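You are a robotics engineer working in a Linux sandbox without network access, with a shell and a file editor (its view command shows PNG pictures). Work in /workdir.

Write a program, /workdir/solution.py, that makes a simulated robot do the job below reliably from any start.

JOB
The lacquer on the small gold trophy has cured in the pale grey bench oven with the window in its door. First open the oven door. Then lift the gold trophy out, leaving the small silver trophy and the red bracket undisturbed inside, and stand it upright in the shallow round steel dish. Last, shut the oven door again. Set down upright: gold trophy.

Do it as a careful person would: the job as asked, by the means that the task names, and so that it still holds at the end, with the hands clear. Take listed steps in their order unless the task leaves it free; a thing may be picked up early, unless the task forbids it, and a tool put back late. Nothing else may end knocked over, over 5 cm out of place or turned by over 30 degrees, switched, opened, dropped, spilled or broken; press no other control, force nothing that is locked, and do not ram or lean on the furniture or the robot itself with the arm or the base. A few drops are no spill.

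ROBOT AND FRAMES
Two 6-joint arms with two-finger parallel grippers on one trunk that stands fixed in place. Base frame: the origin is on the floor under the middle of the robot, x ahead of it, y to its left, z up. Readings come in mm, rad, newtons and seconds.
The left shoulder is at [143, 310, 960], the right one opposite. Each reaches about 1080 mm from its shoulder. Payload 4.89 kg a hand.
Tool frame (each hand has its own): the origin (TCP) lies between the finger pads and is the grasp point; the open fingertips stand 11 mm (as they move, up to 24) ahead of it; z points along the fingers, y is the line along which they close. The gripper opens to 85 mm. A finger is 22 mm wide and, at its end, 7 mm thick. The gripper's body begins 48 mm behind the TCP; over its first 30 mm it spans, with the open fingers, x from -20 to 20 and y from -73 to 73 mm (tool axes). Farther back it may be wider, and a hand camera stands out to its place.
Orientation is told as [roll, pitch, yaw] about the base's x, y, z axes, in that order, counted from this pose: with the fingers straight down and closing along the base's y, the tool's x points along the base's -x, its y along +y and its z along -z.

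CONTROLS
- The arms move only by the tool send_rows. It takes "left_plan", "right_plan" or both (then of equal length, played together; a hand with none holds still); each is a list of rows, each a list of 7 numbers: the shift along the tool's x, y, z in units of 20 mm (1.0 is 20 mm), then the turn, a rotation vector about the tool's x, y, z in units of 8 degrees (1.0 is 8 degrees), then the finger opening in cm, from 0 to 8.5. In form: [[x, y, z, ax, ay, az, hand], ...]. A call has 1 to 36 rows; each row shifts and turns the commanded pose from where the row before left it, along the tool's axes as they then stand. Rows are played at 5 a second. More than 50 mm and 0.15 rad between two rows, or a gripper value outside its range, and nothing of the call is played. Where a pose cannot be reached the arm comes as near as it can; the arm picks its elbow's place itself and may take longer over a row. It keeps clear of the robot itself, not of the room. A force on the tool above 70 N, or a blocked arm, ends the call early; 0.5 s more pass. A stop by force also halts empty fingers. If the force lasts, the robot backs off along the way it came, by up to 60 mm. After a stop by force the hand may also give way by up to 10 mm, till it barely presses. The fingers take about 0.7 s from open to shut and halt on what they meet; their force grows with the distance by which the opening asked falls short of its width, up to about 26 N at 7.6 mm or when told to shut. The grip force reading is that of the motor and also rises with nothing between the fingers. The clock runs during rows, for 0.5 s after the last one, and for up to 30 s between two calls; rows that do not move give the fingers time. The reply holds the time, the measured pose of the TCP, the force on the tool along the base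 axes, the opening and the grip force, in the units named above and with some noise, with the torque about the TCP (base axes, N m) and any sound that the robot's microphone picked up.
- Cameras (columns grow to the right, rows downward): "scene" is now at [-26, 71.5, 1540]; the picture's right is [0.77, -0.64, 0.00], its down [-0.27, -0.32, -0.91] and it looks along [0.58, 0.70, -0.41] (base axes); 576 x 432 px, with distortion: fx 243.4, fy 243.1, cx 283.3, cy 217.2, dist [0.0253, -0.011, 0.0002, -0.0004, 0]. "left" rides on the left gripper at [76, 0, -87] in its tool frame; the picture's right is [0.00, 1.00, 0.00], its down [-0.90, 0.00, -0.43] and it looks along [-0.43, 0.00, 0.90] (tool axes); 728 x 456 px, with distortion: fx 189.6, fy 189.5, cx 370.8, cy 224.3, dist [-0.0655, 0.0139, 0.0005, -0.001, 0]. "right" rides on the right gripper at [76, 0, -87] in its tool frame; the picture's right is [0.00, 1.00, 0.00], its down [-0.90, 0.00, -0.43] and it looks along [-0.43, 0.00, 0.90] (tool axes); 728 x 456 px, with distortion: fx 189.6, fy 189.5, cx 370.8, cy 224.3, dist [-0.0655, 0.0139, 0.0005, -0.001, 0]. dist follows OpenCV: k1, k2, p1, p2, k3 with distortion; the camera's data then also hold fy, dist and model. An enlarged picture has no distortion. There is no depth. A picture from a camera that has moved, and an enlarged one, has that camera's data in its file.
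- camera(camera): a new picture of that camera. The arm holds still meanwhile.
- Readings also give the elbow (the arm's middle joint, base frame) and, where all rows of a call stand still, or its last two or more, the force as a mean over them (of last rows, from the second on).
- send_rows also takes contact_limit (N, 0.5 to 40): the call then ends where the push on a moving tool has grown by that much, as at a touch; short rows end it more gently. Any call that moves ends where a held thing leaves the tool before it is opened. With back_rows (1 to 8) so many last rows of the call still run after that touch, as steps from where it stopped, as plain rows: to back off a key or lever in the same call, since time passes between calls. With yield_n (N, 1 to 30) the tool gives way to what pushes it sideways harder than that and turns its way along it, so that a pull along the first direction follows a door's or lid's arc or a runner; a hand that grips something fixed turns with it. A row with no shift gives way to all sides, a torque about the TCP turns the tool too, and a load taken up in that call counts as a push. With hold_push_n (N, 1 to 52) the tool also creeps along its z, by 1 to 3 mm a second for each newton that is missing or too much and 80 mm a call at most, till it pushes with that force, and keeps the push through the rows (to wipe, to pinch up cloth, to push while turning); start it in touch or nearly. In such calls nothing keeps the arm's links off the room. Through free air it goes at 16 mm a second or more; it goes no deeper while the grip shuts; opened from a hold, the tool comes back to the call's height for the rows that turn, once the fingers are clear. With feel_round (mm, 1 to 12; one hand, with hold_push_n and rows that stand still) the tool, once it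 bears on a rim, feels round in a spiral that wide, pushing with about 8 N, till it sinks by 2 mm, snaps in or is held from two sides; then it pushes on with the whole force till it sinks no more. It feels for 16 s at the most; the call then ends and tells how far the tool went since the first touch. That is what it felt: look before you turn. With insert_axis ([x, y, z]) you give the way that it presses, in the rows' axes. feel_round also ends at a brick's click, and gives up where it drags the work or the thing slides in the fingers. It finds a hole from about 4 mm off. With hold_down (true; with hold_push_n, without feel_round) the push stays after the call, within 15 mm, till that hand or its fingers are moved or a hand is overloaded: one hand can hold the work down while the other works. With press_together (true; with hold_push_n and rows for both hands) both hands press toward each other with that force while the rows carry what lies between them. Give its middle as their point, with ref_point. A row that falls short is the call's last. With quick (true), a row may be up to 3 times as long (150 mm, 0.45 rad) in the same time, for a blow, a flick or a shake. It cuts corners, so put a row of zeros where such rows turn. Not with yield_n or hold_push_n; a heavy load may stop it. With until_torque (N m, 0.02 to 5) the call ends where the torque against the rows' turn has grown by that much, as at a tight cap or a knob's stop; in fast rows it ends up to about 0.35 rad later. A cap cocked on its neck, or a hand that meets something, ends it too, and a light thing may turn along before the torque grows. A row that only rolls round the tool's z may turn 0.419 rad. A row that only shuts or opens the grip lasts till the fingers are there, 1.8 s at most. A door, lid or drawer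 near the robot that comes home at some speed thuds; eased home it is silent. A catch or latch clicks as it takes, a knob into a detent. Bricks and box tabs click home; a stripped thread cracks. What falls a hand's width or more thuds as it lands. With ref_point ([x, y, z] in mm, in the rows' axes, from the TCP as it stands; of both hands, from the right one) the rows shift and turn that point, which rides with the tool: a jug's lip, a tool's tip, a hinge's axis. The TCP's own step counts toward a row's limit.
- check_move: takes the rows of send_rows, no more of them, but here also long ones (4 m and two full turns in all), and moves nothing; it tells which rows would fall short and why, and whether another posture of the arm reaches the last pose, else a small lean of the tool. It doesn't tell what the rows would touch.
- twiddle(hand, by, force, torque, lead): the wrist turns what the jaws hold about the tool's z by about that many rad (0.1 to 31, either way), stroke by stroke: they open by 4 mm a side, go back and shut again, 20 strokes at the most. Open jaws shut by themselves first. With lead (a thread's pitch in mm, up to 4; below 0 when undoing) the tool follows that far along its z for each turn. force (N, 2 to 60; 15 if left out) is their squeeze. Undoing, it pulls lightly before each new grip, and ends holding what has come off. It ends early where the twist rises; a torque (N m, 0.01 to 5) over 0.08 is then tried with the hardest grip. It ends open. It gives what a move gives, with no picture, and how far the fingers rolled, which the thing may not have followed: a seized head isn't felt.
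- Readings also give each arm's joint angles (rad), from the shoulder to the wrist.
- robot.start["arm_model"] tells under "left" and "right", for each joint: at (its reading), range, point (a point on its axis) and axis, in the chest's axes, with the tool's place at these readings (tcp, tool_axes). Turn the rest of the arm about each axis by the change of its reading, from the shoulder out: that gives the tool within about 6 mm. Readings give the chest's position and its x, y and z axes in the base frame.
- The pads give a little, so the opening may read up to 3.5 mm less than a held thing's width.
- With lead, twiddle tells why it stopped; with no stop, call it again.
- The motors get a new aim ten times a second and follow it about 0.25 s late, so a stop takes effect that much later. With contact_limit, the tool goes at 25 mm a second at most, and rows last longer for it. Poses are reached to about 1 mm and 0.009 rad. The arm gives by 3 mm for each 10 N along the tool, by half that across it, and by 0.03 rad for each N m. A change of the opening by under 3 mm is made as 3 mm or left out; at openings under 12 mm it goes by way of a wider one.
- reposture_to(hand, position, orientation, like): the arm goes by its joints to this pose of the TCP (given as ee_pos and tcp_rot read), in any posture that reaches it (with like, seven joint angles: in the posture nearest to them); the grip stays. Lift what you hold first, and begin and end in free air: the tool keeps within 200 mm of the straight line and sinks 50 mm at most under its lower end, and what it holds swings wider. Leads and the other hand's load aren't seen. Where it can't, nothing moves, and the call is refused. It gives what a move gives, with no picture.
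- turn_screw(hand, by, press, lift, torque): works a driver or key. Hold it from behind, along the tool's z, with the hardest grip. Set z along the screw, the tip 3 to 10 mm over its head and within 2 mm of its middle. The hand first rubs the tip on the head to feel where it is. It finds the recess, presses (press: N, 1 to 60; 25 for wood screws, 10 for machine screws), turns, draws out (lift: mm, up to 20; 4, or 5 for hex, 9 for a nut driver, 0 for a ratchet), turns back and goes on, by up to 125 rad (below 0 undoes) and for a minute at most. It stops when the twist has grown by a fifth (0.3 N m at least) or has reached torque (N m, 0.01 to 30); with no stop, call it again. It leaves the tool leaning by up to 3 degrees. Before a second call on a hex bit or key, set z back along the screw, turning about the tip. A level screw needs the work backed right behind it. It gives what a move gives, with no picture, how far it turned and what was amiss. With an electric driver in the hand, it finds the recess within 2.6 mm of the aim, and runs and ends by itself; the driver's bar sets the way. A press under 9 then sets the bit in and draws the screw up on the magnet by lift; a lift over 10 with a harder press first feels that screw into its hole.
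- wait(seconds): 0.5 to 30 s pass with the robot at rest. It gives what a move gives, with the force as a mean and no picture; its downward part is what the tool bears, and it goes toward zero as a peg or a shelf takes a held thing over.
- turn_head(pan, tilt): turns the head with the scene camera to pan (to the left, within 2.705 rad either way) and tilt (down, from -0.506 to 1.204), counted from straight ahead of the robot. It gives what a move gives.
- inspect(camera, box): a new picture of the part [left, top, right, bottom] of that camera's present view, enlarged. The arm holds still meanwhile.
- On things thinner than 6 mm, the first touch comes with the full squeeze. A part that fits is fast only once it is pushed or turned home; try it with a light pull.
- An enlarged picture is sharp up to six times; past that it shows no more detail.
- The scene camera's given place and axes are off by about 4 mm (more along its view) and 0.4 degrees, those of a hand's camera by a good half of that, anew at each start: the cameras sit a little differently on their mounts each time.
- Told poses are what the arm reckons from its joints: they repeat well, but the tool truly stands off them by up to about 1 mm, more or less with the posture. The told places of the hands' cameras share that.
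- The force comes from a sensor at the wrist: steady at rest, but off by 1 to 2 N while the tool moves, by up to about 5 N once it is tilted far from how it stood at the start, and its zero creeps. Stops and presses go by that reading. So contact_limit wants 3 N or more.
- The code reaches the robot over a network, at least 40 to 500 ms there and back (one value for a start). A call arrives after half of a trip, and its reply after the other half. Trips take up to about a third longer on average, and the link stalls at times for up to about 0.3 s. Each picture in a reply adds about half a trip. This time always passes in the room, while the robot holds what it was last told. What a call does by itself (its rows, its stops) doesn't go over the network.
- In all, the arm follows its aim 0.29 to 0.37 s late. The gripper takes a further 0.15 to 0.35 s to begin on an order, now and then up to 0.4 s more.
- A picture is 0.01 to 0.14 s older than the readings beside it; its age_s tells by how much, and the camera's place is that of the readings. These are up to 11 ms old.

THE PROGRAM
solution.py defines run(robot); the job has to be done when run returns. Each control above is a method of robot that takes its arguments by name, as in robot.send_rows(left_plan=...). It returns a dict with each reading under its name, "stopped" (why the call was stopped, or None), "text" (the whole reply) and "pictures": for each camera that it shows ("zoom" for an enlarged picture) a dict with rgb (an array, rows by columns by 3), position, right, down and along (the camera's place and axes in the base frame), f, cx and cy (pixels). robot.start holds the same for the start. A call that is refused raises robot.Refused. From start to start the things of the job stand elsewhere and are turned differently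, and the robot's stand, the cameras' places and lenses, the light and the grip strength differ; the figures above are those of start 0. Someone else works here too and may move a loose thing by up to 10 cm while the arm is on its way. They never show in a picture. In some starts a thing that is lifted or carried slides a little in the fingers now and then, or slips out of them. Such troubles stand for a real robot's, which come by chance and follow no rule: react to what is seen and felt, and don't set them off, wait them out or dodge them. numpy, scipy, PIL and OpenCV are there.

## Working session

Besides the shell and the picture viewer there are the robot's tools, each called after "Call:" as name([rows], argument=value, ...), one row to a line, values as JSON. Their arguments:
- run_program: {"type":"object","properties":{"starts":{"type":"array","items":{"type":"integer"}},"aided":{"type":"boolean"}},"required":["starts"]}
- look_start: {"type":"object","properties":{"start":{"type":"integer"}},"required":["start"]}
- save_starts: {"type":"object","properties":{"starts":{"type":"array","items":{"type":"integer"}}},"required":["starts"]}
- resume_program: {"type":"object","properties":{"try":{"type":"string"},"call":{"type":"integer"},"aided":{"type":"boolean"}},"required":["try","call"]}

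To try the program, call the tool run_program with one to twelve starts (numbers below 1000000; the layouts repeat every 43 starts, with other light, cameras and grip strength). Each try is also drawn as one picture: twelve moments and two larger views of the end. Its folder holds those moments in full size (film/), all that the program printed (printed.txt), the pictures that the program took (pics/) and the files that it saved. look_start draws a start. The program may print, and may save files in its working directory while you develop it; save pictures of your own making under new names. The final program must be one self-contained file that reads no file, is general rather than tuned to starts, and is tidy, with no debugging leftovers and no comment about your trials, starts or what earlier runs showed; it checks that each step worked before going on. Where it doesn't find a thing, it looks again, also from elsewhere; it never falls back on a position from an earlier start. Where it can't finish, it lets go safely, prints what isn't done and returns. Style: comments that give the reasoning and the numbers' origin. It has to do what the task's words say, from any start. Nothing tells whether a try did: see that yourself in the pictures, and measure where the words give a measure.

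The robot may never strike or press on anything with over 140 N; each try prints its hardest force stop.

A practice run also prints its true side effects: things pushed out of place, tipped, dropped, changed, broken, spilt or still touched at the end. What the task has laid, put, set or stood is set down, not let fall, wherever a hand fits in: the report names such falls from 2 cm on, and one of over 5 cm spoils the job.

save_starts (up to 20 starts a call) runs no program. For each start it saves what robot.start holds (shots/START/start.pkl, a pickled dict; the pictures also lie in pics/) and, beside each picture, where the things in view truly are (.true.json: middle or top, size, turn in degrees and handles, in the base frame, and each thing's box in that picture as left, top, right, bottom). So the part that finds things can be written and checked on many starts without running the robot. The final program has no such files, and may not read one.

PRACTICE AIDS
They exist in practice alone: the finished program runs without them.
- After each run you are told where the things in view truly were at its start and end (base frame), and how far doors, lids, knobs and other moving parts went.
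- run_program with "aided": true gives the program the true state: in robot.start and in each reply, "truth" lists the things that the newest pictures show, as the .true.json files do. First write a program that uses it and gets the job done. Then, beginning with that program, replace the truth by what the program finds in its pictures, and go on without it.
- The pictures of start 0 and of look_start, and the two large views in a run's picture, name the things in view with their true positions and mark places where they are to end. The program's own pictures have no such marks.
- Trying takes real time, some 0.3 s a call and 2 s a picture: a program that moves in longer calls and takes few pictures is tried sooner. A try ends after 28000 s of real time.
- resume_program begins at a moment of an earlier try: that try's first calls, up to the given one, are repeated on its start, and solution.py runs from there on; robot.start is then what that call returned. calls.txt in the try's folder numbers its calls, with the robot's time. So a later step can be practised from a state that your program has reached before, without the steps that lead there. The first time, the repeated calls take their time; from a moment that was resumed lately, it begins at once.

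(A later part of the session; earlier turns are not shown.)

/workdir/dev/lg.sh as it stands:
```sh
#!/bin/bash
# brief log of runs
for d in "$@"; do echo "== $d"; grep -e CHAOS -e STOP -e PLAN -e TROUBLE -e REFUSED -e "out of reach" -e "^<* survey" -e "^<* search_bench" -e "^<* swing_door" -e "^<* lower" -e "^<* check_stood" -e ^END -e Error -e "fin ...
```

```bash
cd /workdir; dev/lg.sh runs/050_start1042 runs/050_start1043 runs/050_start1047 runs/050_start1051
```

```text
== runs/050_start1042
< swing_door cpu 3s door 108.9 clicks 0
< survey cpu 7s True gold [ 230.3 -296.8   96. ] true mid [ 230.5 -295.   148.8] silver [ 132.4 -260.1   96. ] [ 133.5 -259.1  148.8] bracket [ 153.7 -152.     0.6]
    find_path ends [ 3.6 20.5] [ 69 173] None 7.7s
    find_path ends [ 4.  22.5] [ 41 154] None 4.9s
    find_path ends [ 4.  20.5] [ 41 173] None 11.8s
    plan_fetch PLAN RBu y-42 p 11 r  -1 h108 s16 w70 [  60. -210.   96.] 99.6s
  #76 248s r send n17 cl9 [ 123.  -188.7  210.5] F [-3.9, -0.2, -1.3] w 46.5 STOP touch row 6
  #78 251s r send n9 cl9 [ 117.8 -189.2  210.2] F [-4.4, 0.2, -1.1] w 46.5 STOP touch row 4
  #80 254s r send n9 cl9 [ 115.5 -185.5  209.1] F [-4.0, -0.3, -1.5] w 46.5 STOP touch row 5
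<< carry TROUBLE the right arm was stopped again and again
< put_down TROUBLE the right arm was stopped again and again
  #82 258s r send n6 cl9 [ 110.8 -184.1  208. ] F [-4.4, 0.1, -1.0] w 46.5 STOP touch row 4
  #84 261s r send n4 cl9 [ 106.8 -182.6  206.5] F [-2.4, 0.4, -2.9] w 46.5 STOP touch row 4
  #86 265s r send n3 cl9 [ 103.3 -182.9  203.6] F [-3.2, 0.5, -1.3] w 46.5 STOP touch row 3
<<< carry TROUBLE the right arm was stopped again and again
<< put_down TROUBLE the right arm was stopped again and again
  #90 280s r send n28  [ -43.6 -288.7  141.5] F [-5.3, 0.0, -2.0] w 0.3 STOP stopped in row 6 (right hand): the held thing left the tool; the commanded pose is now the measured one 
<<< carry TROUBLE the gold trophy slipped out of the fingers
<< put_down TROUBLE the gold trophy slipped out of the fingers
< search_bench cpu 10s False gold [  43.9 -273.4   16.3] ax[-0.63 -0.77 0.05] true mid [  -7.5 -339.1   52.8]
< survey cpu 17s False gold [  43.9 -273.4   16.3] ax[-0.63 -0.77 0.05] true mid [  -7.8 -338.3   53. ] silver [ 141.8 -296.1   96. ] [ 142.2 -294.5  149. ] bracket [ 153.7 -151.8    0.6]
< search_bench cpu 8s False gold [  41.6 -271.    16.3] ax[-0.66 -0.75 0.05] true mid [  -7.8 -338.3   53. ]
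< search_bench cpu 8s False gold [  37.7 -269.9   16.3] ax[-0.52 -0.85 0.05] true mid [  -7.8 -338.3   53. ]
< search_bench cpu 4s False gold [  37.7 -269.9   16.3] ax[-0.52 -0.85 0.05] true mid [  -7.8 -338.3   53. ]
  #177 526s l send n8  [ -66.6 -323.3  183.3] F [-9.4, 10.6, 0.1] w 9.3 STOP stopped in row 6 (left hand): the force on the tool passed its limit at 77 N (the readings are from after the stop); the co
< swing_door cpu 3s door 7.4 clicks 0
  #189 555s l send n10  [ -63.5 -323.6  183. ] F [-10.3, 8.6, 6.7] w 11.7 STOP stopped in row 10 (left hand): the force on the tool passed its limit at 75 N (the readings are from after the stop); the
< swing_door cpu 2s door 7.6 clicks 0
  #199 583s l send n10  [ -63.3 -323.5  182.8] F [-9.3, 6.6, 3.9] w 11.7 STOP stopped in row 10 (left hand): the force on the tool passed its limit at 74 N (the readings are from after the stop); the 
< swing_door cpu 2s door 7.6 clicks 0
  #210 611s l send n15 cl40 [ -61.4 -323.4  182.6] F [-10.2, 15.5, 4.8] w 11.1 STOP stopped in row 4 (left hand): the force on the tool passed its limit at 73 N (the readings are from after the stop);
  #211 612s l send n1  [ -61.3 -323.5  182.6] F [-12.3, 14.7, 4.6] w 11.7 STOP stopped in row 1 (left hand): the force on the tool passed its limit at 76 N (the readings are from after the stop); the 
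< swing_door cpu 2s door 7.0 clicks 0
END cpu 193 s, 215 calls
== runs/050_start1043
< swing_door cpu 2s door 109.0 clicks 0
< survey cpu 6s True gold [ 107.3 -142.2   96. ] true mid [ 107.6 -142.3  148.6] silver [ 182.4 -263.    96. ] [ 183.1 -262.6  148.6] bracket [ 238.6 -175.     6.2]
    plan_fetch PLAN R u y  6 p 26 r   0 h 83 s 4 w85 [ -27.5 -707.9    4. ] 3.9s
  #53 162s r send n30  [ -73.  -323.7  120.7] F [-1.7, 0.8, -1.0] w 0.0 STOP stopped in row 20 (right hand): the held thing left the tool; the commanded pose is now the measured one 
<< carry TROUBLE the gold trophy slipped out of the fingers
< put_down TROUBLE the gold trophy slipped out of the fingers
< search_bench cpu 8s True gold [ -66.5 -271.3   16.3] ax[-0.68 -0.73 0.05] true mid [-101.1 -309.5   19.6]
    plan_fetch PLAN R u y -4 p  9 r 179 h 64 s 9 w72 [ -27.2 -708.     4. ] 6.3s
  #94 280s r send n28 cl3 [ -40.7 -710.7  106.7] F [-2.3, 1.7, -0.7] w 43.9 STOP touch row 21
<< lower cpu 0s True
<< search_bench cpu 8s True gold [ -15.3 -700.1   20.9] ax[-0.90 -0.27 0.34] true mid [ -61.6 -714.7   38.6]
< check_stood cpu 10s None gold [ -15.3 -700.1   20.9] ax[-0.90 -0.27 0.34] true mid [ -61.6 -714.7   38.6]
    plan_fetch PLAN R u y -1 p 28 r 181 h 79 s 8 w68 [ -27.6 -708.7    4. ] 6.3s
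  #134 391s r send n28 cl3 [ -35.4 -706.8   89.3] F [-1.3, -0.1, -1.8] w 41.8 STOP touch row 17
<< lower cpu 0s True
< check_stood cpu 2s None gold [ -27.1 -706.6    2.6] true mid [ -29.6 -705.8   56.6]
< swing_door cpu 3s door 0.1 clicks 1
END cpu 86 s, 152 calls
== runs/050_start1047
< swing_door cpu 3s door 109.0 clicks 0
< survey cpu 6s True gold [253.8 -70.4  96. ] true mid [253.2 -72.  148.9] silver [ 102.5 -245.5   96. ] [ 103.1 -245.9  148.9] bracket [ 221.4 -282.     2.4]
    find_path ends [110.1   3.3] [147 148] None 19.3s
    plan_fetch PLAN RBo y 23 p-10 r   3 h 84 s17 w52 [ 220. -110.   96.] 40.0s
  #68 203s r send n17 cl3 [ 206.4 -113.4  177.1] F [1.5, -4.4, -2.3] w 41.9 STOP touch row 12
<< lower cpu 0s True
<< survey cpu 8s True gold [ 221.6 -111.2   96. ] true mid [ 221.3 -111.9  148.9] silver [ 102.6 -245.5   96. ] [ 103.1 -245.8  148.9] bracket [ 220.9 -281.8    2.4]
< check_stood cpu 11s None gold [ 221.6 -111.2   96. ] true mid [ 221.3 -111.9  148.9]
    plan_fetch PLAN R u y  4 p 19 r  -1 h 81 s12 w75 [ -40.9 -493.6    4. ] 7.9s
<< check_gold TROUBLE the gold trophy is no longer where it was
< pick_up TROUBLE the gold trophy is no longer where it was
< survey cpu 8s True gold [ 221.1 -111.4   96. ] true mid [ 221.3 -111.9  148.9] silver [ 101.9 -245.4   96. ] [ 103.1 -245.8  148.9] bracket [ 221.2 -281.9    2.4]
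    plan_fetch PLAN R u y  4 p 20 r  -0 h 81 s12 w65 [ -40.7 -493.6    4. ] 7.4s
  #141 384s r send n27 cl3 [ -52.7 -495.    89.6] F [0.6, -3.6, -1.3] w 41.2 STOP touch row 16
<< lower cpu 0s True
< check_stood cpu 1s None gold [ -39.2 -495.3    3.4] true mid [ -41.1 -495.7   56.9]
< swing_door cpu 5s door 0.0 clicks 1
END cpu 112 s, 159 calls
== runs/050_start1051
< swing_door cpu 3s door 109.1 clicks 0
< survey cpu 6s True gold [ 224.2 -253.5   96. ] true mid [ 224.4 -252.   148.4] silver [ 109.3 -172.7   96. ] [ 111.5 -172.   148.4] bracket [ 95.4 -76.3   0.9]
    plan_fetch PLAN RBu y-15 p 14 r  -0 h106 s-4 w61 [  60. -270.   96.] 32.2s
  #72 264s r send n13  [ 244.9 -256.8  221.6] F [-0.7, 2.1, 8.1] w 0.0 STOP stopped in row 6 (right hand): the held thing left the tool; the commanded pose is now the measured one 
<< carry TROUBLE the gold trophy slipped out of the fingers
< put_down TROUBLE the gold trophy slipped out of the fingers
  #74 277s r send n36  [ 228.4 -260.3  228.2] F [-1.9, 3.4, 0.5] w 0.0 STOP stopped in row 4 (right hand): the held thing left the tool; the commanded pose is now the measured one 
< survey cpu 37s True gold [ 256.9 -259.8  112.3] ax[0.72 0.69 0.05] true mid [ 289.4 -225.   115.4] silver [ 109.8 -172.3   96. ] [ 111.4 -171.9  148.4] bracket [ 95.5 -76.2   0.9]
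    plan_fetch PLAN None None 17.9s
< survey cpu 7s True gold [ 282.3 -274.5  112.3] ax[0.22 0.97 0.05] true mid [ 289.4 -225.1  115.5] silver [ 109.8 -172.5   96. ] [ 111.5 -172.   148.5] bracket [ 95.7 -76.5   0.9]
    plan_fetch PLAN None None 13.2s
< swing_door cpu 3s door 0.0 clicks 1
END cpu 137 s, 129 calls
```

```bash
cd /workdir; sed -n '/^OPTION/,$p' runs/050_start1042/log.txt | grep -v -e look -e fit_trophy -e repo | cut -c1-190 | sed -n 1,75p
```

```text
OPTION RBu y-41 p 11 r  -2 h108 s17 w61
    find_path ends [110.1   1.9] [147  63] n104 room 1.9 2.6s
    find_path ends [ 3.6 22.5] [ 69 154] n82 room 0.4 7.3s
    find_path ends [3.6 9. ] [69 98] n75 room 0.3 8.4s
    find_path ends [ 3.6 20.5] [ 69 173] None 7.7s
    find_path ends [3.6 9. ] [69 34] n65 room 3.6 0.2s
OPTION RBu y-42 p 11 r  -1 h108 s16 w70
    find_path ends [110.1   1.9] [147  74] n110 room 1.9 2.5s
    find_path ends [ 4.  22.5] [ 41 154] None 4.9s
    find_path ends [4.  9.4] [41 98] n92 room 0.3 7.9s
    find_path ends [ 4.  20.5] [ 41 173] None 11.8s
    find_path ends [4. 9.] [41 72] n79 room 3.6 5.4s
    plan_fetch PLAN RBu y-42 p 11 r  -1 h108 s16 w70 [  60. -210.   96.] 99.6s
> pick_up
  #56 172s r send n3  [-127.4 -549.   798.3] F [0.6, 0.5, -0.4] w 69.9  
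    find_path ends [110.1   1.9] [147  74] n113 room 1.9 2.7s
  #57 180s r send n23  [ -25.8 -269.5  249. ] F [-4.2, 0.4, -1.7] w 69.9  
>> check_others
>> check_gold
<< check_gold cpu 0s None gold [ 230.3 -296.8   96. ] true mid [ 230.5 -295.   148.8]
    find_path ends [34.5  1.9] [148  74] n92 room 1.9 2.1s
  #60 185s r send n9  [ 103.2 -234.6  202.7] F [-3.1, 0.8, -1.5] w 69.9  
>> check_gold
    spot_gold [ 102.7 -252.4   96. ] plain 0.00 1.1s
<< check_gold cpu 1s None gold [ 230.3 -296.8   96. ] true mid [ 230.5 -295.   148.8]
    find_path ends [13.9  1.9] [148  74] n91 room 1.9 2.3s
  #62 193s r send n15  [ 169.7 -253.7  203.5] F [-3.1, 0.6, -1.1] w 69.9  
>> check_gold
    spot_gold [ 101.4 -249.8   96. ] plain 0.00 1.1s
<< check_gold cpu 1s None gold [ 230.3 -296.8   96. ] true mid [ 230.5 -295.   148.8]
    find_path ends [12.1  1.9] [73 74] n79 room 1.9 2.0s
  #64 204s r send n33  [ 201.3 -244.4  215.4] F [-3.1, -0.1, -1.5] w 69.9  
  #65 206s r send n5 cl9 [ 205.9 -255.2  217.9] F [-4.1, 0.3, -2.0] w 69.9  
  #66 210s r send n18  [ 210.6 -260.4  211.2] F [-3.9, 0.1, -1.2] w 69.9  
  #67 212s r send n5 cl9 [ 215.1 -261.7  215.4] F [-3.8, -0.5, -1.6] w 69.9  
  #68 213s r send n2  [ 211.8 -264.6  220.6] F [-3.1, -0.1, -2.3] w 69.9  
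  #69 217s r send n15 cl9 [ 217.4 -286.7  207.7] F [-4.5, 0.1, 0.1] w 70.5  
  #70 219s r send n3  [ 217.5 -286.3  207.5] F [-3.0, 0.6, -1.2] w 46.5  
  #71 221s r send n4 cl9 [ 213.8 -283.5  210.4] F [-3.7, 0.0, -4.1] w 46.5  
> put_down
>> carry
    find_path ends [4.1 9.1] [69 72] n157 room 3.4 0.2s
  #72 223s r send n5 cl9 [ 213.1 -267.2  216.9] F [-3.3, 0.4, -4.9] w 46.5  
  #73 228s r send n22  [ 187.  -183.6  205.2] F [-1.5, -0.2, -1.8] w 46.5  
    find_path ends [7.3 9. ] [98 72] n250 room 3.6 3.9s
  #74 238s r send n27  [ 196.1 -199.   204.1] F [-3.3, 0.1, -3.9] w 46.5  
  #75 247s r send n36 cl9 [ 124.1 -193.2  211.4] F [-0.6, 1.5, 1.4] w 46.5  
  #76 248s r send n17 cl9 [ 123.  -188.7  210.5] F [-3.9, -0.2, -1.3] w 46.5 STOP stopped in row 6 (right hand): the force on the tool changed by as much as was asked; the commanded pose now
  #77 250s r send n3  [ 123.1 -188.7  210.5] F [-3.6, -0.4, -1.3] w 46.5  
    find_path ends [2.9 9. ] [47 72] n53 room 2.9 0.2s
  #78 251s r send n9 cl9 [ 117.8 -189.2  210.2] F [-4.4, 0.2, -1.1] w 46.5 STOP stopped in row 4 (right hand): the force on the tool changed by as much as was asked; the commanded pose now l
  #79 253s r send n3  [ 117.9 -189.2  210.2] F [-4.3, 0.3, -1.7] w 46.5  
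    find_path ends [2.6 9. ] [47 72] n43 room 2.6 0.1s
  #80 254s r send n9 cl9 [ 115.5 -185.5  209.1] F [-4.0, -0.3, -1.5] w 46.5 STOP stopped in row 5 (right hand): the force on the tool changed by as much as was asked; the commanded pose now 
  #81 256s r send n3  [ 115.6 -185.5  209.1] F [-4.0, -0.5, -1.9] w 46.5  
<< carry TROUBLE the right arm was stopped again and again
< put_down TROUBLE the right arm was stopped again and again
> put_aside
>> put_down
>>> carry
    find_path ends [ 3.  22.5] [ 47 154] n48 room 3.0 0.2s
    find_path ends [ 3.  22.5] [ 47 154] n103 room 3.0 0.3s
  #82 258s r send n6 cl9 [ 110.8 -184.1  208. ] F [-4.4, 0.1, -1.0] w 46.5 STOP stopped in row 4 (right hand): the force on the tool changed by as much as was asked; the commanded pose now l
  #83 260s r send n3  [ 110.9 -184.   208. ] F [-3.9, 0.5, -1.7] w 46.5  
    find_path ends [ 3.6 22.5] [ 47 154] n53 room 3.6 0.2s
  #84 261s r send n4 cl9 [ 106.8 -182.6  206.5] F [-2.4, 0.4, -2.9] w 46.5 STOP stopped in row 4 (right hand): the force on the tool changed by as much as was asked; the commanded pose now l
  #85 263s r send n3  [ 107.1 -182.6  206.6] F [-3.0, 0.0, -4.1] w 46.5  
    find_path ends [ 3.4 22.5] [ 47 154] n46 room 3.4 0.2s
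  #86 265s r send n3 cl9 [ 103.3 -182.9  203.6] F [-3.2, 0.5, -1.3] w 46.5 STOP stopped in row 3 (right hand): the force on the tool changed by as much as was asked; the commanded pose now l
  #87 266s r send n3  [ 103.4 -183.1  203.6] F [-2.7, 0.4, -1.7] w 46.5  
<<< carry TROUBLE the right arm was stopped again and again
<< put_down TROUBLE the right arm was stopped again and again
>> put_down
>>> carry
    find_path ends [ 6.6 17.8] [47 72] n47 room 6.6 0.2s
```

```bash
cd /workdir; sed -n '/^OPTION/,$p' runs/050_start1042/log.txt | grep -v -e fit_trophy -e repo | cut -c1-170 | sed -n 82,100p; echo; sed -n '/^OPTION/,$p' runs/050_start1051/log.txt | grep -v -e look -e fit_trophy -e repo | cut -c1-170 | sed -n 1,34p; echo; grep -e OPTION -e PLAN runs/0{33,35,36,44,48}_start10/log.txt 2>/dev/null | cut -c1-150; ls runs/050_start1042 runs/050_start1042/film
```

```text
  #89 278s r send n36  [ -32.4 -256.5  134.5] F [-3.1, 10.7, -6.7] w 43.2  
  #90 280s r send n28  [ -43.6 -288.7  141.5] F [-5.3, 0.0, -2.0] w 0.3 STOP stopped in row 6 (right hand): the held thing left the tool; the commanded pose is now the me
  #91 282s r send n3  [ -43.6 -288.8  141.5] F [-5.3, 0.0, -1.9] w 0.0  
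<<< carry TROUBLE the gold trophy slipped out of the fingers
<< put_down TROUBLE the gold trophy slipped out of the fingers
> search_bench
    find_path ends [ 17.9 110.1] [  0 147] n29 room 17.9 1.0s
  #92 289s r send n28  [-128.5 -549.3  798.4] F [0.0, 0.1, -0.4] w 0.0  
  #102 look scene [110, 199, 269, 318]
    find_path ends [78.2 61.4] [131 142] n17 room 53.5 0.2s
  #103 311s r send n16  [ -65.9 -237.7  298.7] F [-2.1, -0.1, -0.3] w 0.0  
  #104 look right [170, 0, 533, 227]
    find_path ends [61.4 73.2] [142   3] n11 room 60.9 0.1s
  #105 314s r send n10  [ -68.9 -336.1  303.5] F [0.9, 0.6, 0.1] w 0.0  
  #106 look right [206, 0, 567, 225]
    spot_gold [  44.1 -272.7   16.3] ax[-0.64 -0.77 0.05] plain 0.12 3.6s
    find_path ends [73.2 78.2] [  3 131] n15 room 54.0 0.1s
  #107 322s r send n14  [-304.3 -482.4  471.7] F [-0.6, 0.1, -0.4] w 0.0  
  #108 look scene [143, 210, 243, 285]

OPTION RBo y -4 p -8 r   0 h 88 s-3 w67
    find_path ends [110.1  12.1] [147   9] n125 room 4.8 12.4s
OPTION RBu y-15 p 14 r  -0 h106 s-4 w61
    find_path ends [110.1   3. ] [147  64] n207 room 3.0 6.8s
    find_path ends [ 4.3 17.3] [68 44] n64 room 2.9 0.6s
    plan_fetch PLAN RBu y-15 p 14 r  -0 h106 s-4 w61 [  60. -270.   96.] 32.2s
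> pick_up
  #51 185s r send n3  [-177.9 -498.6  798.5] F [-1.8, 1.9, 0.4] w 61.1  
    find_path ends [110.1   3. ] [147  64] n160 room 3.0 4.5s
  #52 196s r send n26  [  11.3 -159.2  194.1] F [-1.2, 0.8, -0.3] w 61.1  
>> check_others
>> check_gold
<< check_gold cpu 0s None gold [ 224.2 -253.5   96. ] true mid [ 224.4 -252.   148.4]
    find_path ends [24.6  3. ] [148  64] n105 room 3.0 2.8s
  #55 202s r send n7  [  64.  -159.9  196.6] F [-1.6, 1.7, -0.4] w 61.1  
  #56 207s r send n15 cl9 [ 100.6 -149.9  197.4] F [-1.8, 1.8, -0.3] w 61.1  
  #57 209s r send n7  [ 142.5 -151.8  193.7] F [-1.9, 2.4, 0.0] w 61.1  
  #58 212s r send n8 cl9 [ 148.2 -164.4  201.6] F [-1.3, 2.4, 0.1] w 61.1  
>> check_gold
<< check_gold cpu 0s None gold [ 224.  -253.5   96. ] true mid [ 224.4 -252.   148.4]
    find_path ends [5.5 3. ] [98 64] n134 room 3.0 0.2s
  #60 221s r send n36 cl9 [ 175.5 -172.1  207.1] F [-1.4, 2.6, -0.2] w 61.1  
  #61 229s r send n36 cl9 [ 187.6 -189.4  232.5] F [-1.9, 3.2, 0.5] w 61.1  
  #62 234s r send n17 cl9 [ 194.  -249.9  243.6] F [-1.9, 4.1, 0.5] w 61.1  
  #63 237s r send n13  [ 185.5 -262.   242.7] F [-1.6, 3.8, 0.2] w 61.1  
>> check_gold
<< check_gold cpu 0s None gold [ 223.7 -253.    96. ] true mid [ 224.4 -252.   148.4]
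    find_path ends [12.   2.7] [45 64] n51 room 2.7 1.5s
  #65 247s r send n33  [ 239.9 -249.   222.2] F [-1.5, 2.7, 0.5] w 61.1  
  #66 249s r send n5 cl9 [ 238.  -251.8  216.5] F [-1.6, 2.4, 0.2] w 61.1  
  #67 251s r send n3  [ 233.8 -257.1  218.8] F [-1.7, 2.8, 0.5] w 61.1  
  #68 254s r send n9 cl9 [ 227.1 -254.2  200.7] F [-1.3, 2.4, 0.7] w 61.1  
  #69 256s r send n3  [ 227.2 -254.   200.8] F [-1.3, 2.6, 0.8] w 43.2  
  #70 258s r send n3 cl9 [ 227.8 -257.6  203.2] F [-1.4, 2.7, -2.4] w 43.2  

runs/033_start10/log.txt:OPTION RBu y-45 p 10 r  -5 h110 s13 w60
runs/033_start10/log.txt:    plan_fetch PLAN RBu y-45 p 10 r  -5 h110 s13 w60 [  60. -210.   96.] 25.5s
runs/033_start10/log.txt:OPTION RBu y-41 p 10 r  -2 h110 s19 w55
runs/033_start10/log.txt:    plan_fetch PLAN RBu y-41 p 10 r  -2 h110 s19 w55 [220. -90.  96.] 65.8s
runs/033_start10/log.txt:OPTION RBu y-45 p 10 r  -5 h108 s12 w52
runs/033_start10/log.txt:OPTION RBu y-45 p 10 r  -5 h110 s14 w53
runs/033_start10/log.txt:    plan_fetch PLAN RBu y-45 p 10 r  -5 h110 s14 w53 [220. -90.  96.] 138.9s
runs/033_start10/log.txt:OPTION RBu y-42 p 11 r  -2 h109 s17 w72
runs/033_start10/log.txt:    plan_fetch PLAN RBu y-42 p 11 r  -2 h109 s17 w72 [220. -90.  96.] 57.4s
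runs/033_start10/log.txt:OPTION RBu y-45 p 10 r  -6 h109 s14 w69
runs/033_start10/log.txt:    plan_fetch PLAN RBu y-45 p 10 r  -6 h109 s14 w69 [220. -90.  96.] 79.7s
runs/033_start10/log.txt:OPTION RBu y-42 p 10 r  -3 h110 s17 w73
runs/033_start10/log.txt:    plan_fetch PLAN RBu y-42 p 10 r  -3 h110 s17 w73 [220. -90.  96.] 71.4s
runs/033_start10/log.txt:OPTION RBu y-42 p 10 r  -2 h110 s17 w72
runs/033_start10/log.txt:    plan_fetch PLAN RBu y-42 p 10 r  -2 h110 s17 w72 [  80. -210.   96.] 54.3s
runs/048_start10/log.txt:OPTION RBu y-41 p 11 r  -1 h107 s17 w62
runs/048_start10/log.txt:OPTION RBu y-42 p 11 r  -2 h109 s18 w69
runs/048_start10/log.txt:    plan_fetch PLAN RBu y-42 p 11 r  -2 h109 s18 w69 [  60. -270.   96.] 72.7s
runs/048_start10/log.txt:OPTION R u y-36 p 13 r  -3 h108 s20 w63
runs/048_start10/log.txt:OPTION R u y-36 p 13 r  -2 h109 s19 w59
runs/048_start10/log.txt:OPTION RBu y-38 p 13 r  -4 h109 s 8 w67
runs/048_start10/log.txt:OPTION RBo y -8 p 10 r-179 h110 s25 w45
runs/048_start10/log.txt:OPTION R u y-35 p 13 r  -2 h108 s20 w51
runs/048_start10/log.txt:OPTION R u y-36 p 12 r  -1 h110 s19 w52
runs/048_start10/log.txt:OPTION RBu y-38 p 13 r  -5 h108 s 9 w67
runs/048_start10/log.txt:OPTION RBo y -8 p 10 r-179 h110 s26 w57
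runs/048_start10/log.txt:    plan_fetch PLAN R u y-36 p 12 r  -1 h110 s19 w52 [  60. -130.   96.] 96.8s
runs/048_start10/log.txt:OPTION R o y 12 p 14 r  -0 h 95 s 2 w85
runs/048_start10/log.txt:    plan_fetch PLAN R o y 12 p 14 r  -0 h 95 s 2 w85 [-101.7 -480.9    4. ] 5.4s
runs/050_start1042:
calls.txt
film
film.png
log.txt
meta.pkl
pics
printed.txt
solution.py

runs/050_start1042/film:
00_0s.png
01_28s.png
02_67s.png
03_88s.png
04_122s.png
05_163s.png
06_217s.png
07_265s.png
08_339s.png
09_429s.png
10_522s.png
11_624s.png
```

View /workdir/runs/050_start1042/film.png

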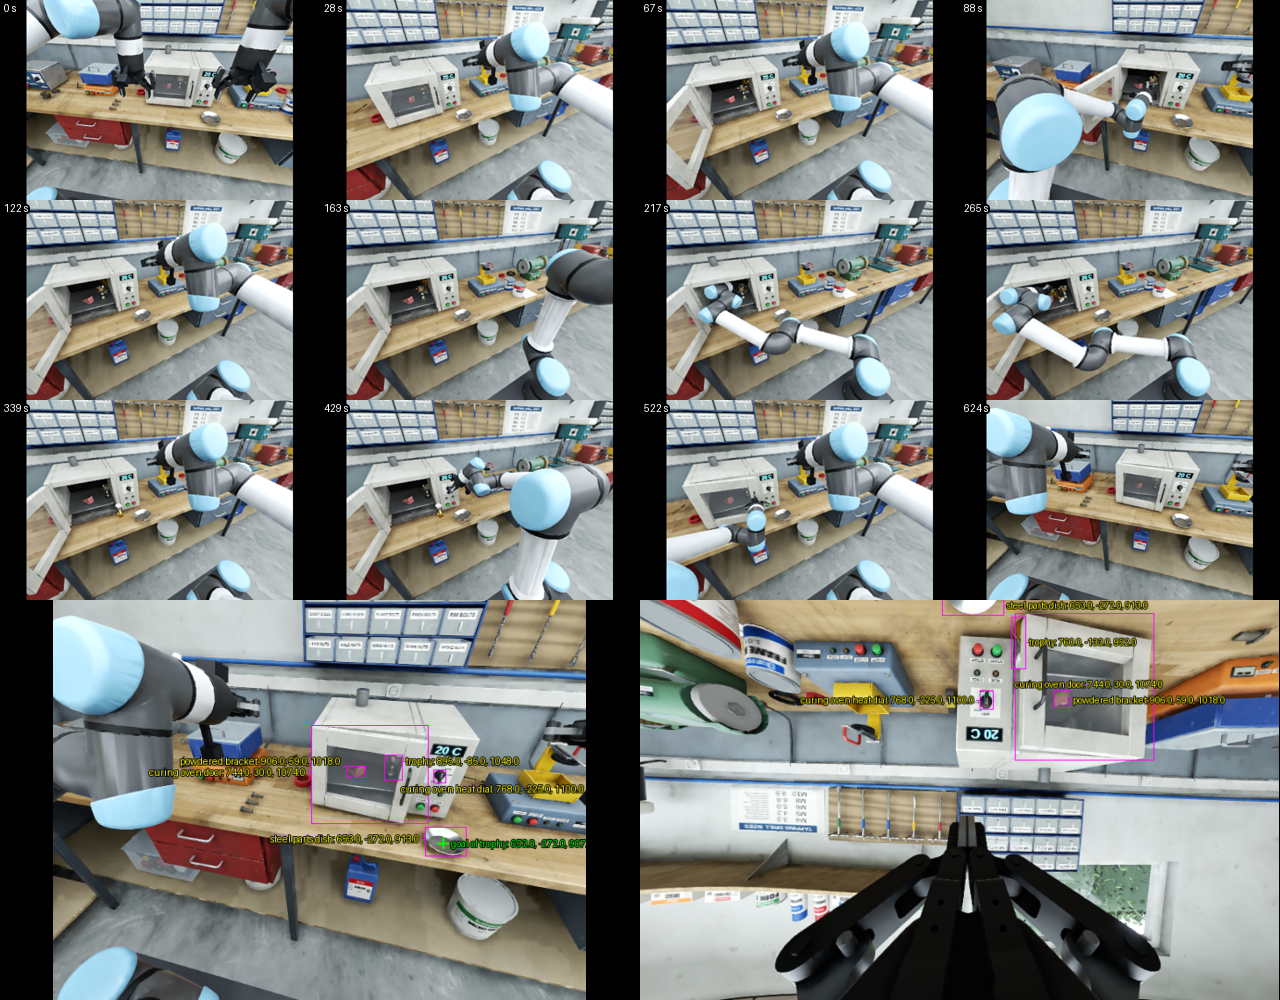

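```bash
cd /workdir; wc -l dev/src/*.py; cat dev/src/6_job.py
```

```text
   202 dev/src/1_kin.py
   253 dev/src/2_room.py
   539 dev/src/3_plan.py
   546 dev/src/4_sight.py
   253 dev/src/5_body.py
   450 dev/src/6_job.py
  2243 total


# ---------------------------------------------------------------------------
# The job
# ---------------------------------------------------------------------------

WIDE_OPEN = DOOR_STOP - np.radians(1)
AT_CATCH = 0.08  # the door's angle within which its catch pulls

# What to enlarge, in the oven's frame; the fingers in the tool's.
OVEN_FRONT = box_corners((-10, -530, -10), (30, 20, 350))
OVEN_INSIDE = box_corners((45, -335, 85), (280, -25, 215))
DOOR_SWEEP = box_corners((-380, -380, 0), (30, 150, 340))
FINGERS = box_corners((-15, -60, -55), (15, 60, 15))

# Places for a hand's camera in the oven's frame, each with a roll.  Two views
# rolled against each other show how the camera truly sits on the hand.
EYES_SHUT = [((-330, -60, 330), 1.3), ((-300, -260, 300), -1.3)]
EYES_OPEN = [("left", (-200, -170, 240), 1.3), ("left", (-230, -60, 290), -1.3),
             ("right", (-200, -330, 280), 1.3), ("right", (-230, -210, 300), -1.3)]
EYES_NEARER = [("left", (-90, -80, 270), 0), ("right", (-90, -280, 270), 0), ("right", (-140, -180, 180), 0)]
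BOTH_SIDES = [(-140, 120, 210), (-140, -120, 210)]  # from a thing on the bench


def round_about(point, reach):
    return point + box_corners([-reach] * 3, [reach] * 3)


def stretch_of_bench(y, half):
    """An area, and the corners of the space above it.  Behind it stand the oven and other people's things."""
    return ((BENCH_EDGE, 220), (y - half, y + half)), box_corners((BENCH_EDGE, y - half, 0), (200, y + half, 60))


class Job(Worker):
    def __init__(self, robot):
        super().__init__(robot)
        self.finger_views, self.oven_views = [], []  # all that tell about the oven's place and the cameras' mounts
        self.gold_views = []  # those that show the gold trophy where it is now
        self.confirmed = False  # a full search has found it just where the one before did
        self.dish_place = None  # where the dish stood, if it had to make way for the door

    # -- the oven ------------------------------------------------------------

    def refit_oven(self, reaches):
        return fit_oven(self.room, self.mounts, self.oven_views, self.finger_views, reaches) > 0.5

    def find_oven(self):
        for hand, arm in self.arms.items():
            position, axes = arm.measured()
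            box = self.body.box_round(hand, position + FINGERS @ axes.T)
            self.finger_views.append((self.enlarge(hand, box), position, axes))
        for pan in (None, 0.0, 0.8, -0.8):
            if pan is not None:
                self.body.turn_head(pan, 0.5)
            self.room.origin, self.room.yaw = np.zeros(3), 0.0
            whole = [0, 0, *self.body.cameras["scene"].size.tolist()]
            place = spot_oven(self.behind_arms(self.enlarge("scene", whole)))
            if place is not None:
                self.room.origin, self.room.yaw = place[:3], place[3]
                self.oven_views = [self.look("scene", OVEN_FRONT)]
                if self.refit_oven((20, 12, 7, 5)):
                    return
        raise Trouble("the oven was not found")

    def study_oven(self):
        """Measure the oven closely, with the hand that is to open it."""
        hand = self.best_swing(WIDE_OPEN).posture.hand
        for eye, roll in EYES_SHUT:
            seeing = self.move_eye([hand, OTHER[hand]], eye, (20, -255, 170), roll)
            if seeing:
                self.oven_views.append(self.look(seeing, OVEN_FRONT))
        if not self.refit_oven((14, 9, 6, 4)):
            raise Trouble("the close views do not show the oven where the head saw it")

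    # -- the door ------------------------------------------------------------

    def best_swing(self, goal):
        options = swings(self.at_home(), goal)
        if not options:
            raise Trouble("the door's handle is out of reach")
        return options[0]

    def swing_door(self, swing):
        """Take the handle, swing the door as planned, let go, and look how it stands."""
        arm = self.take(swing.posture)
        arm.grip(HANDLE_OPENING)
        self.go(arm, swing.poses[0])
        self.follow_dish([self.look("scene", round_about(self.room.dish, 160))], self.room.gold)
        if not self.dish_in_way() and 6 < arm.grip(0) < 14:  # the bar is 10 mm thick
            clicks = self.body.clicks
            path = respace(swing.poses, np.interp(swing.angles, [0.03, 0.15], [2.5, 20]))
            caught = self.room.handle_angle(path[1:, :3]) < AT_CATCH
            # The catch takes up to 40 N; elsewhere the door runs freely unless something is in its way.
            arrived = all(arm.follow(poses, None if at_catch else 30) for poses, at_catch in stretches(path, caught))
            if arrived and swing.angles[-1] == 0 and self.body.clicks == clicks:
                push = np.r_[turn_z(self.room.yaw) @ (14, 0, 0), 0, 0, 0]  # the arm gives by 3 mm for each 10 N
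                arm.follow(straight(path[-1], path[-1] + push, 1)[1:], contact_limit=40)
                arm.follow(path[-1:])
            self.room.door = max(self.room.handle_angle(arm.measured()[0]), 0.0)
        arm.grip(HANDLE_OPENING)
        self.park(arm)
        self.look_at_door()

    def look_at_door(self):
        """The hand knows best where it left the door, unless the head sees that it did not stay there."""
        box = self.body.box_round("scene", self.room.to_base(DOOR_SWEEP))
        seen = spot_door(self.behind_arms(self.enlarge("scene", box)))
        if seen is not None and abs(seen - self.room.door) > 0.025:
            self.room.door = seen

    def open_door(self):
        for _ in range(3):
            self.make_way()
            swing = self.best_swing(WIDE_OPEN)
            if swing.angles[-1] - self.room.door < 0.15:
                break
            self.swing_door(swing)
            if self.room.door > WIDE_OPEN - 0.15:
                break
        if self.room.door < 0.9:
            raise Trouble("the door did not open far enough")

    def shut_door(self):
        for _ in range(4):
            if self.room.door < 0.012:  # from 0.02 on the catch draws it home
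                return
            self.make_way()
            gold = self.room.gold
            if gold is not None and not gold.on_shelf and in_sweep(gold.middle, TROPHY_HEIGHT / 2, self.room.door):
                raise Trouble("the gold trophy is in the door's way")
            self.swing_door(self.best_swing(0.0))
        raise Trouble("the door did not shut")

    # -- the dish, where it stands in the door's way ---------------------------

    def dish_in_way(self):
        return in_sweep(self.room.dish, DISH_RADIUS + 2, DOOR_STOP)  # the door's lower edge is below the rim

    def push_dish(self, y):
        """Push the dish along the bench to y, with the trophy if that is in it, and look where it got to."""
        dish, loaded = self.room.dish, self.in_dish()
        shift = np.array([0, y - dish[1], 0])
        push = plan_push(self.at_home(), shift)
        if push is None:
            raise Trouble("no hand has room to push the dish")
        arm = self.take(push.posture)
        arm.grip(PUSH_OPENING)
        way = self.go(arm, push.start, until=110)
        seen = self.follow_dish([self.look(arm.hand, round_about(dish, 160))], self.room.gold)
        if seen and np.linalg.norm(self.room.dish - dish) < 12:
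            start, end = np.add([push.start, push.end], np.r_[turn_z(self.room.yaw) @ (self.room.dish - dish), 0, 0, 0])
            self.go(arm, start, way)
            arm.follow(straight(start, end, 5)[1:], contact_limit=12)  # it slides at a few newtons
            shift += self.room.to_oven(arm.position) - self.room.to_oven(end[:3])  # less, if the hand was stopped
            arm.follow(straight(arm.pose(), arm.pose() - np.r_[25 * leaning(end[3], np.pi / 2), 0, 0, 0], 10)[1:])
            self.room.dish = self.room.dish + shift
            if loaded:
                self.room.gold = Trophy(self.room.gold.foot + shift)
        if loaded:
            self.check_stood(arm)
            if not self.in_dish():
                self.move_trophy()
        else:
            self.find_dish()

    def make_way(self):
        for _ in range(4):
            if not self.dish_in_way():
                return
            if self.dish_place is None:
                self.dish_place = self.room.dish
            self.push_dish(-np.sqrt((DOOR_WIDTH + DISH_RADIUS + 15) ** 2 - self.room.dish[0] ** 2))
        raise Trouble("the dish could not be pushed out of the door's way")

    def put_dish_back(self):
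        for _ in range(4):
            if self.dish_place is None or np.linalg.norm(self.room.dish - self.dish_place) < 30:  # 50 are allowed
                return
            self.push_dish(self.dish_place[1])
        raise Trouble("the dish could not be pushed back to where it stood")

    # -- finding the loose things ----------------------------------------------

    def survey(self):
        """Find the things on the shelf.  False if the gold trophy is not among them."""
        views = []
        for eyes in (EYES_OPEN, EYES_NEARER):
            for hand, eye, roll in eyes:
                if self.move_eye([hand], eye, (120, -200, 160), roll):
                    self.oven_views.append(self.look(hand, OVEN_FRONT))
                    views.append(self.look(hand, OVEN_INSIDE))
            self.park_both()
            views.append(self.look("scene", OVEN_FRONT))
            self.oven_views.append(views[-1])
            self.refit_oven((9, 6, 4))
            gold, silver, bracket = spot_shelf(views, self.room)
            if all(thing is not None for thing in (gold, silver, bracket)):
                break
        if silver is None or bracket is None:
            raise Trouble("the silver trophy or the bracket cannot be seen, so the hand could not keep clear of it")
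        self.room.silver, self.room.bracket = silver, bracket
        if gold is not None:
            self.room.gold, self.gold_views = gold, hidden_by(silver, views)
        return gold is not None

    def search_bench(self, y):
        """Look for the gold trophy on the bench round y, roughly and then closely.  False if it is not there."""
        area, corners = stretch_of_bench(y, 200)
        clear = replace(self.room, gold=None, dish=None)
        views = self.look_round(corners, [(-170, 110, 300), (-170, -110, 300)])
        guess, plainness = spot_gold(views, clear, area, 0)
        if plainness < FAINT:
            return False
        self.room.gold = guess
        views += self.look_round(round_about(guess.middle, 80), BOTH_SIDES)
        gold, plainness = spot_gold(views, clear, guess.middle[:2, None] + (-60, 61), 0)
        if gold.stands:  # on the bench, or a little higher in the dish
            gold, plainness = fit_trophy(views, gold, (6, 6, 5), 0)
        self.room.gold, self.gold_views = gold, views
        return plainness > PLAIN

    def find_gold(self):
        """Find the gold trophy anew, beginning where it was last."""
        last = self.room.gold
        searches = [self.survey] + [partial(self.search_bench, y) for y in (-180, -520, -860)]
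        if last is not None and not last.on_shelf:
            searches.insert(0, partial(self.search_bench, last.middle[1]))
        if not any(search() for search in searches):
            self.room.gold = None
            raise Trouble("the gold trophy is neither in the oven nor on the bench")

    def find_dish(self):
        for offsets in ([], [(-200, 0, 380)]):
            for y in (-600, 0, -1150):  # beside the oven, before it, and farther along
                area, corners = stretch_of_bench(y, 330)
                dish = spot_dish(hidden_by(self.room.gold, self.look_round(corners, offsets)), area)
                if dish is not None:
                    self.room.dish = dish
                    return
        raise Trouble("the steel dish was not found")

    def follow_dish(self, views, trophy):
        """Note the dish's place anew if these views show it; someone may have moved it by up to 100 mm."""
        dish = spot_dish(hidden_by(trophy, views), self.room.dish[:2, None] + (-125, 125))
        if dish is not None:
            self.room.dish = dish
        return dish is not None

    # -- moving the trophy -------------------------------------------------------

    def check_others(self, arm):
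        """Before the hand enters the oven: are the things that it is to pass still where they were?"""
        silver, bracket = self.room.silver, self.room.bracket
        views = hidden_by(self.room.gold, [self.look(arm.hand, OVEN_INSIDE)])
        moved = is_gone(views, silver, golden=False) or bracket_is_gone(*hidden_by(silver, views), bracket)
        if moved and not self.confirmed:
            raise Trouble("the silver trophy or the bracket is no longer where it was")

    def check_gold(self, arm):
        """Look at the trophy from the approaching hand; better its place, or find that it was moved."""
        gold = self.room.gold
        views = hidden_by(self.room.silver, [self.look(arm.hand, round_about(gold.middle, 110))])
        scope = gold.play * [(12, 12, 3), (0.1, 0.1, 0.1)]
        seen, plainness = fit_trophy(views, gold, *scope)
        if plainness > PLAIN:
            # One view tells well where across the picture it is, and less well how far.
            shift, sight = seen.middle - gold.middle, unit(gold.middle - views[0].eye)
            moved = np.linalg.norm(np.cross(shift, sight)) > 5 or abs(shift @ sight) > 10
        elif is_gone(views, gold):
            moved = True
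        else:  # its place is hidden, but it may show somewhere else
            seen, plainness = spot_gold(views, replace(self.room, gold=None, dish=None),
                                        gold.middle[:2, None] + (-140, 140), SHELF * gold.on_shelf)
            moved = plainness > PLAIN and np.linalg.norm(seen.middle - gold.middle) > 15
        if not moved:
            self.gold_views += views
            self.room.gold, _ = fit_trophy(self.gold_views, gold, *(scope / 3))
        elif not self.confirmed:  # one view does not outweigh two full searches
            raise Trouble("the gold trophy is no longer where it was")

    def check_hold(self, arm, points=np.zeros((0, 3))):
        """Look how the trophy sits in the hand.  Returns the views, which also show these points."""
        points = np.r_[points, round_about(self.room.to_oven(arm.position), 90)]
        views = [self.look(camera, points) for camera in (arm.hand, "scene")]
        swing = 0.6 if self.room.gold.stands else 1.5  # one that was taken lying may come to hang
        widening = arm.width() - arm.taken.opening
        hold, plainness = fit_hold(views, self.room, arm.taken, arm.pose(), swing, widening)
        if plainness > PLAIN or widening > 3:  # once it has surely sunk, even a faint fit is the better guess
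            arm.hold = hold
        return views

    def held(self, arm):
        """The trophy where the hand has it."""
        (foot,), (axis,) = in_hand(arm.hold)
        position, axes = arm.measured()
        return Trophy(self.room.to_oven(position + axes @ foot), turn_z(-self.room.yaw) @ axes @ axis)

    def pick_up(self, arm, plan):
        """Go to the grasp in stages, looking again after each, and lift the trophy."""
        arm.grip(plan.grasp.opening)
        way = plan.way_in
        for distance in (230, 120, 55, 0):
            way = self.go(arm, grasp_poses(self.room, plan.grasp, self.room.gold)[0], way, distance)
            if distance == 230 and self.room.gold.on_shelf:
                self.check_others(arm)
            if distance:
                self.check_gold(arm)
        if not LEAST_GRIP < arm.grip(0) < 52:
            arm.grip(plan.grasp.opening)
            raise Trouble("the fingers did not close on the gold trophy")
        arm.taken = arm.hold = plan.grasp._replace(opening=arm.width())
        self.drive(arm, straight(arm.pose(), raised(self.now(), arm.hold, arm.pose(), self.room.gold.on_shelf), 3))
        if not self.room.gold.stands:
            self.check_hold(arm)

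    def carry(self, arm, place, way):
        """Bring the trophy just above a place, looking on the way.  Returns the place, for the dish may move."""
        to_dish = place.foot is self.room.dish
        for distance in (140, 0, 0, 0):
            aim, room = set_down_pose(self.now(), arm.hold, place)
            if room < LEAST_ROOM:
                raise Trouble("the hand cannot put the trophy there as it holds it now")
            way = self.go(arm, raised(self.now(), arm.hold, aim, place.on_shelf), way, distance)
            if to_dish or not distance:
                views = self.check_hold(arm, round_about(place.foot, 150 * to_dish))
                if to_dish and self.follow_dish(views, self.held(arm)):
                    place = Trophy(self.room.dish)
            if not distance and lengths(set_down_pose(self.now(), arm.hold, place)[0] - aim) < 15:
                break
        return place

    def lower(self, arm, end, depth):
        """Go down to a pose and on by up to depth, till something bears the trophy.  False if nothing does."""
        hanging = arm.lifting_force()
        near, deepest = end + [0, 0, 8, 0, 0, 0], end - [0, 0, depth, 0, 0, 0]
        path = np.r_[straight(arm.pose(), near, 5), straight(near, deepest, 1 + depth / 100)]
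        rooms = replace(self.now(), gold=None).gaps(arm.posture, path, GRIP_WIDTH)[:, FINGER_BALLS:].min(1)
        path = path[np.minimum.accumulate(rooms) > min(LEAST_ROOM, rooms[0] - 1)]  # only the fingers may touch
        # The force is up to 2 N off while the tool moves, so the lightest stop may be a false
        # one.  It counts if most of the trophy's 2.3 N are off the hand; else a firmer touch tells.
        if not self.follow(arm, path[1:], contact_limit=3) and arm.lifting_force() - hanging > 1.5:
            return True
        return not self.follow(arm, path[path[:, 2] < arm.position[2]], contact_limit=5)

    def release(self, arm, stands):
        """Open the fingers as far as there is room for them."""
        held = self.held(arm)
        self.room.gold, arm.hold = Trophy(held.foot) if stands else held, None
        openings = np.arange(LET_GO_WIDTH, 85, 4)
        rooms = self.now().clearance(arm.posture, np.tile(arm.pose(), (len(openings), 1)), openings)
        arm.grip(openings[rooms.argmax()])

    def put_down(self, arm, place, way=None):
        """Carry the trophy to a place, set it down by touch, and let go."""
        for _ in range(3):
            place, way = self.carry(arm, place, way), None
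            hover, end = arm.pose(), set_down_pose(self.now(), arm.hold, place)[0]
            # A touch that comes much too early is one on the dish's rim.
            if self.lower(arm, end, depth=16) and (arm.position[2] - end[2] < 14 or place.foot is not self.room.dish):
                return self.release(arm, place.stands)
            self.follow(arm, straight(arm.pose(), hover, 8)[1:])
        raise Trouble("the trophy does not come to rest where it should")

    def put_aside(self, arm):
        """Be rid of the trophy without dropping it: in a free place, or failing that right below."""
        places = [place for place in free_places(self.now()) if set_down_pose(self.now(), arm.hold, place)[1] > 4]
        for place in places[:3]:
            if arm.hold:
                with suppress(Trouble):
                    self.put_down(arm, place)
        if arm.hold:
            self.lower(arm, arm.pose() - [0, 0, 10, 0, 0, 0], depth=max(self.held(arm).foot[2], 0) + 10)
            self.release(arm, self.held(arm).axis[2] > 0.97)

    def let_go(self):
        for arm in self.arms.values():
            if arm.hold:
                self.put_aside(arm)

    def check_stood(self, arm):
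        """Draw the hand back and look whether the trophy is as it was put, and where the dish is."""
        gold, home = self.room.gold, home_pose(arm.posture)
        points = round_about(gold.middle, 100)
        way = self.go(arm, home, until=np.linalg.norm(home[:3] - arm.position) - 110)
        views = [self.look(arm.hand, points)]
        self.go(arm, home, way)
        self.park(arm)
        views.append(self.look("scene", points))
        seen, plainness = fit_trophy(views, gold, (14, 14, 5), 0.4)
        if gold.on_shelf or not gold.stands or plainness < PLAIN or seen.axis[2] < 0.985:
            self.find_gold()
        else:
            self.room.gold, self.gold_views = fit_trophy(views, Trophy(seen.foot), (5, 5, 3), 0)[0], views
        if not gold.on_shelf and not self.follow_dish(views, self.room.gold):
            self.find_dish()

    def in_dish(self):
        """Whether the gold trophy stands on the dish's floor with all of its block."""
        gold = self.room.gold
        return gold is not None and gold.stands and np.linalg.norm(gold.foot - self.room.dish) < DISH_FLOOR_RADIUS - 13

    def move_trophy(self):
        self.find_gold()
        self.find_dish()
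        for _ in range(20):
            before, plan = self.room.gold, plan_fetch(self.at_home())
            try:
                if plan is None:
                    raise Trouble("no hand can reach the gold trophy without disturbing something")
                arm = self.take(plan.grasp.posture)
                self.pick_up(arm, plan)
                self.put_down(arm, plan.place, plan.way_out)
                self.check_stood(arm)
            except Trouble as trouble:
                if plan is None and self.confirmed:
                    raise
                print(f"Looking again: {trouble}.")
                self.let_go()
                self.find_gold()
                self.find_dish()
            if self.in_dish():
                return
            self.confirmed = np.linalg.norm(self.room.gold.middle - before.middle) < 5
        raise Trouble("too many tries went wrong")

    # -- all of it -----------------------------------------------------------

    def attempt(self, aim, *steps):
        """Do steps in turn; if one fails, tell what is not done and why."""
        try:
            for step in steps:
                step()
        except Trouble as trouble:
            print(f"NOT DONE: {aim}, because {trouble}.")
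            return False
        return True

    def run(self):
        if not self.attempt("the whole job", self.raise_arms, self.find_oven, self.study_oven, self.find_dish):
            return
        opened = self.attempt("opening the door and moving the trophy", self.open_door)
        moved = opened and self.attempt("standing the gold trophy in the dish", self.move_trophy)
        shut = self.attempt("shutting the door", self.let_go, self.shut_door)
        tidy = self.attempt("putting the dish back", self.put_dish_back)
        if self.attempt("clearing the hands", self.park_both) and moved and shut and tidy:
            print("Done: the gold trophy stands in the dish and the oven is shut.")


def run(robot):
    Job(robot).run()
```

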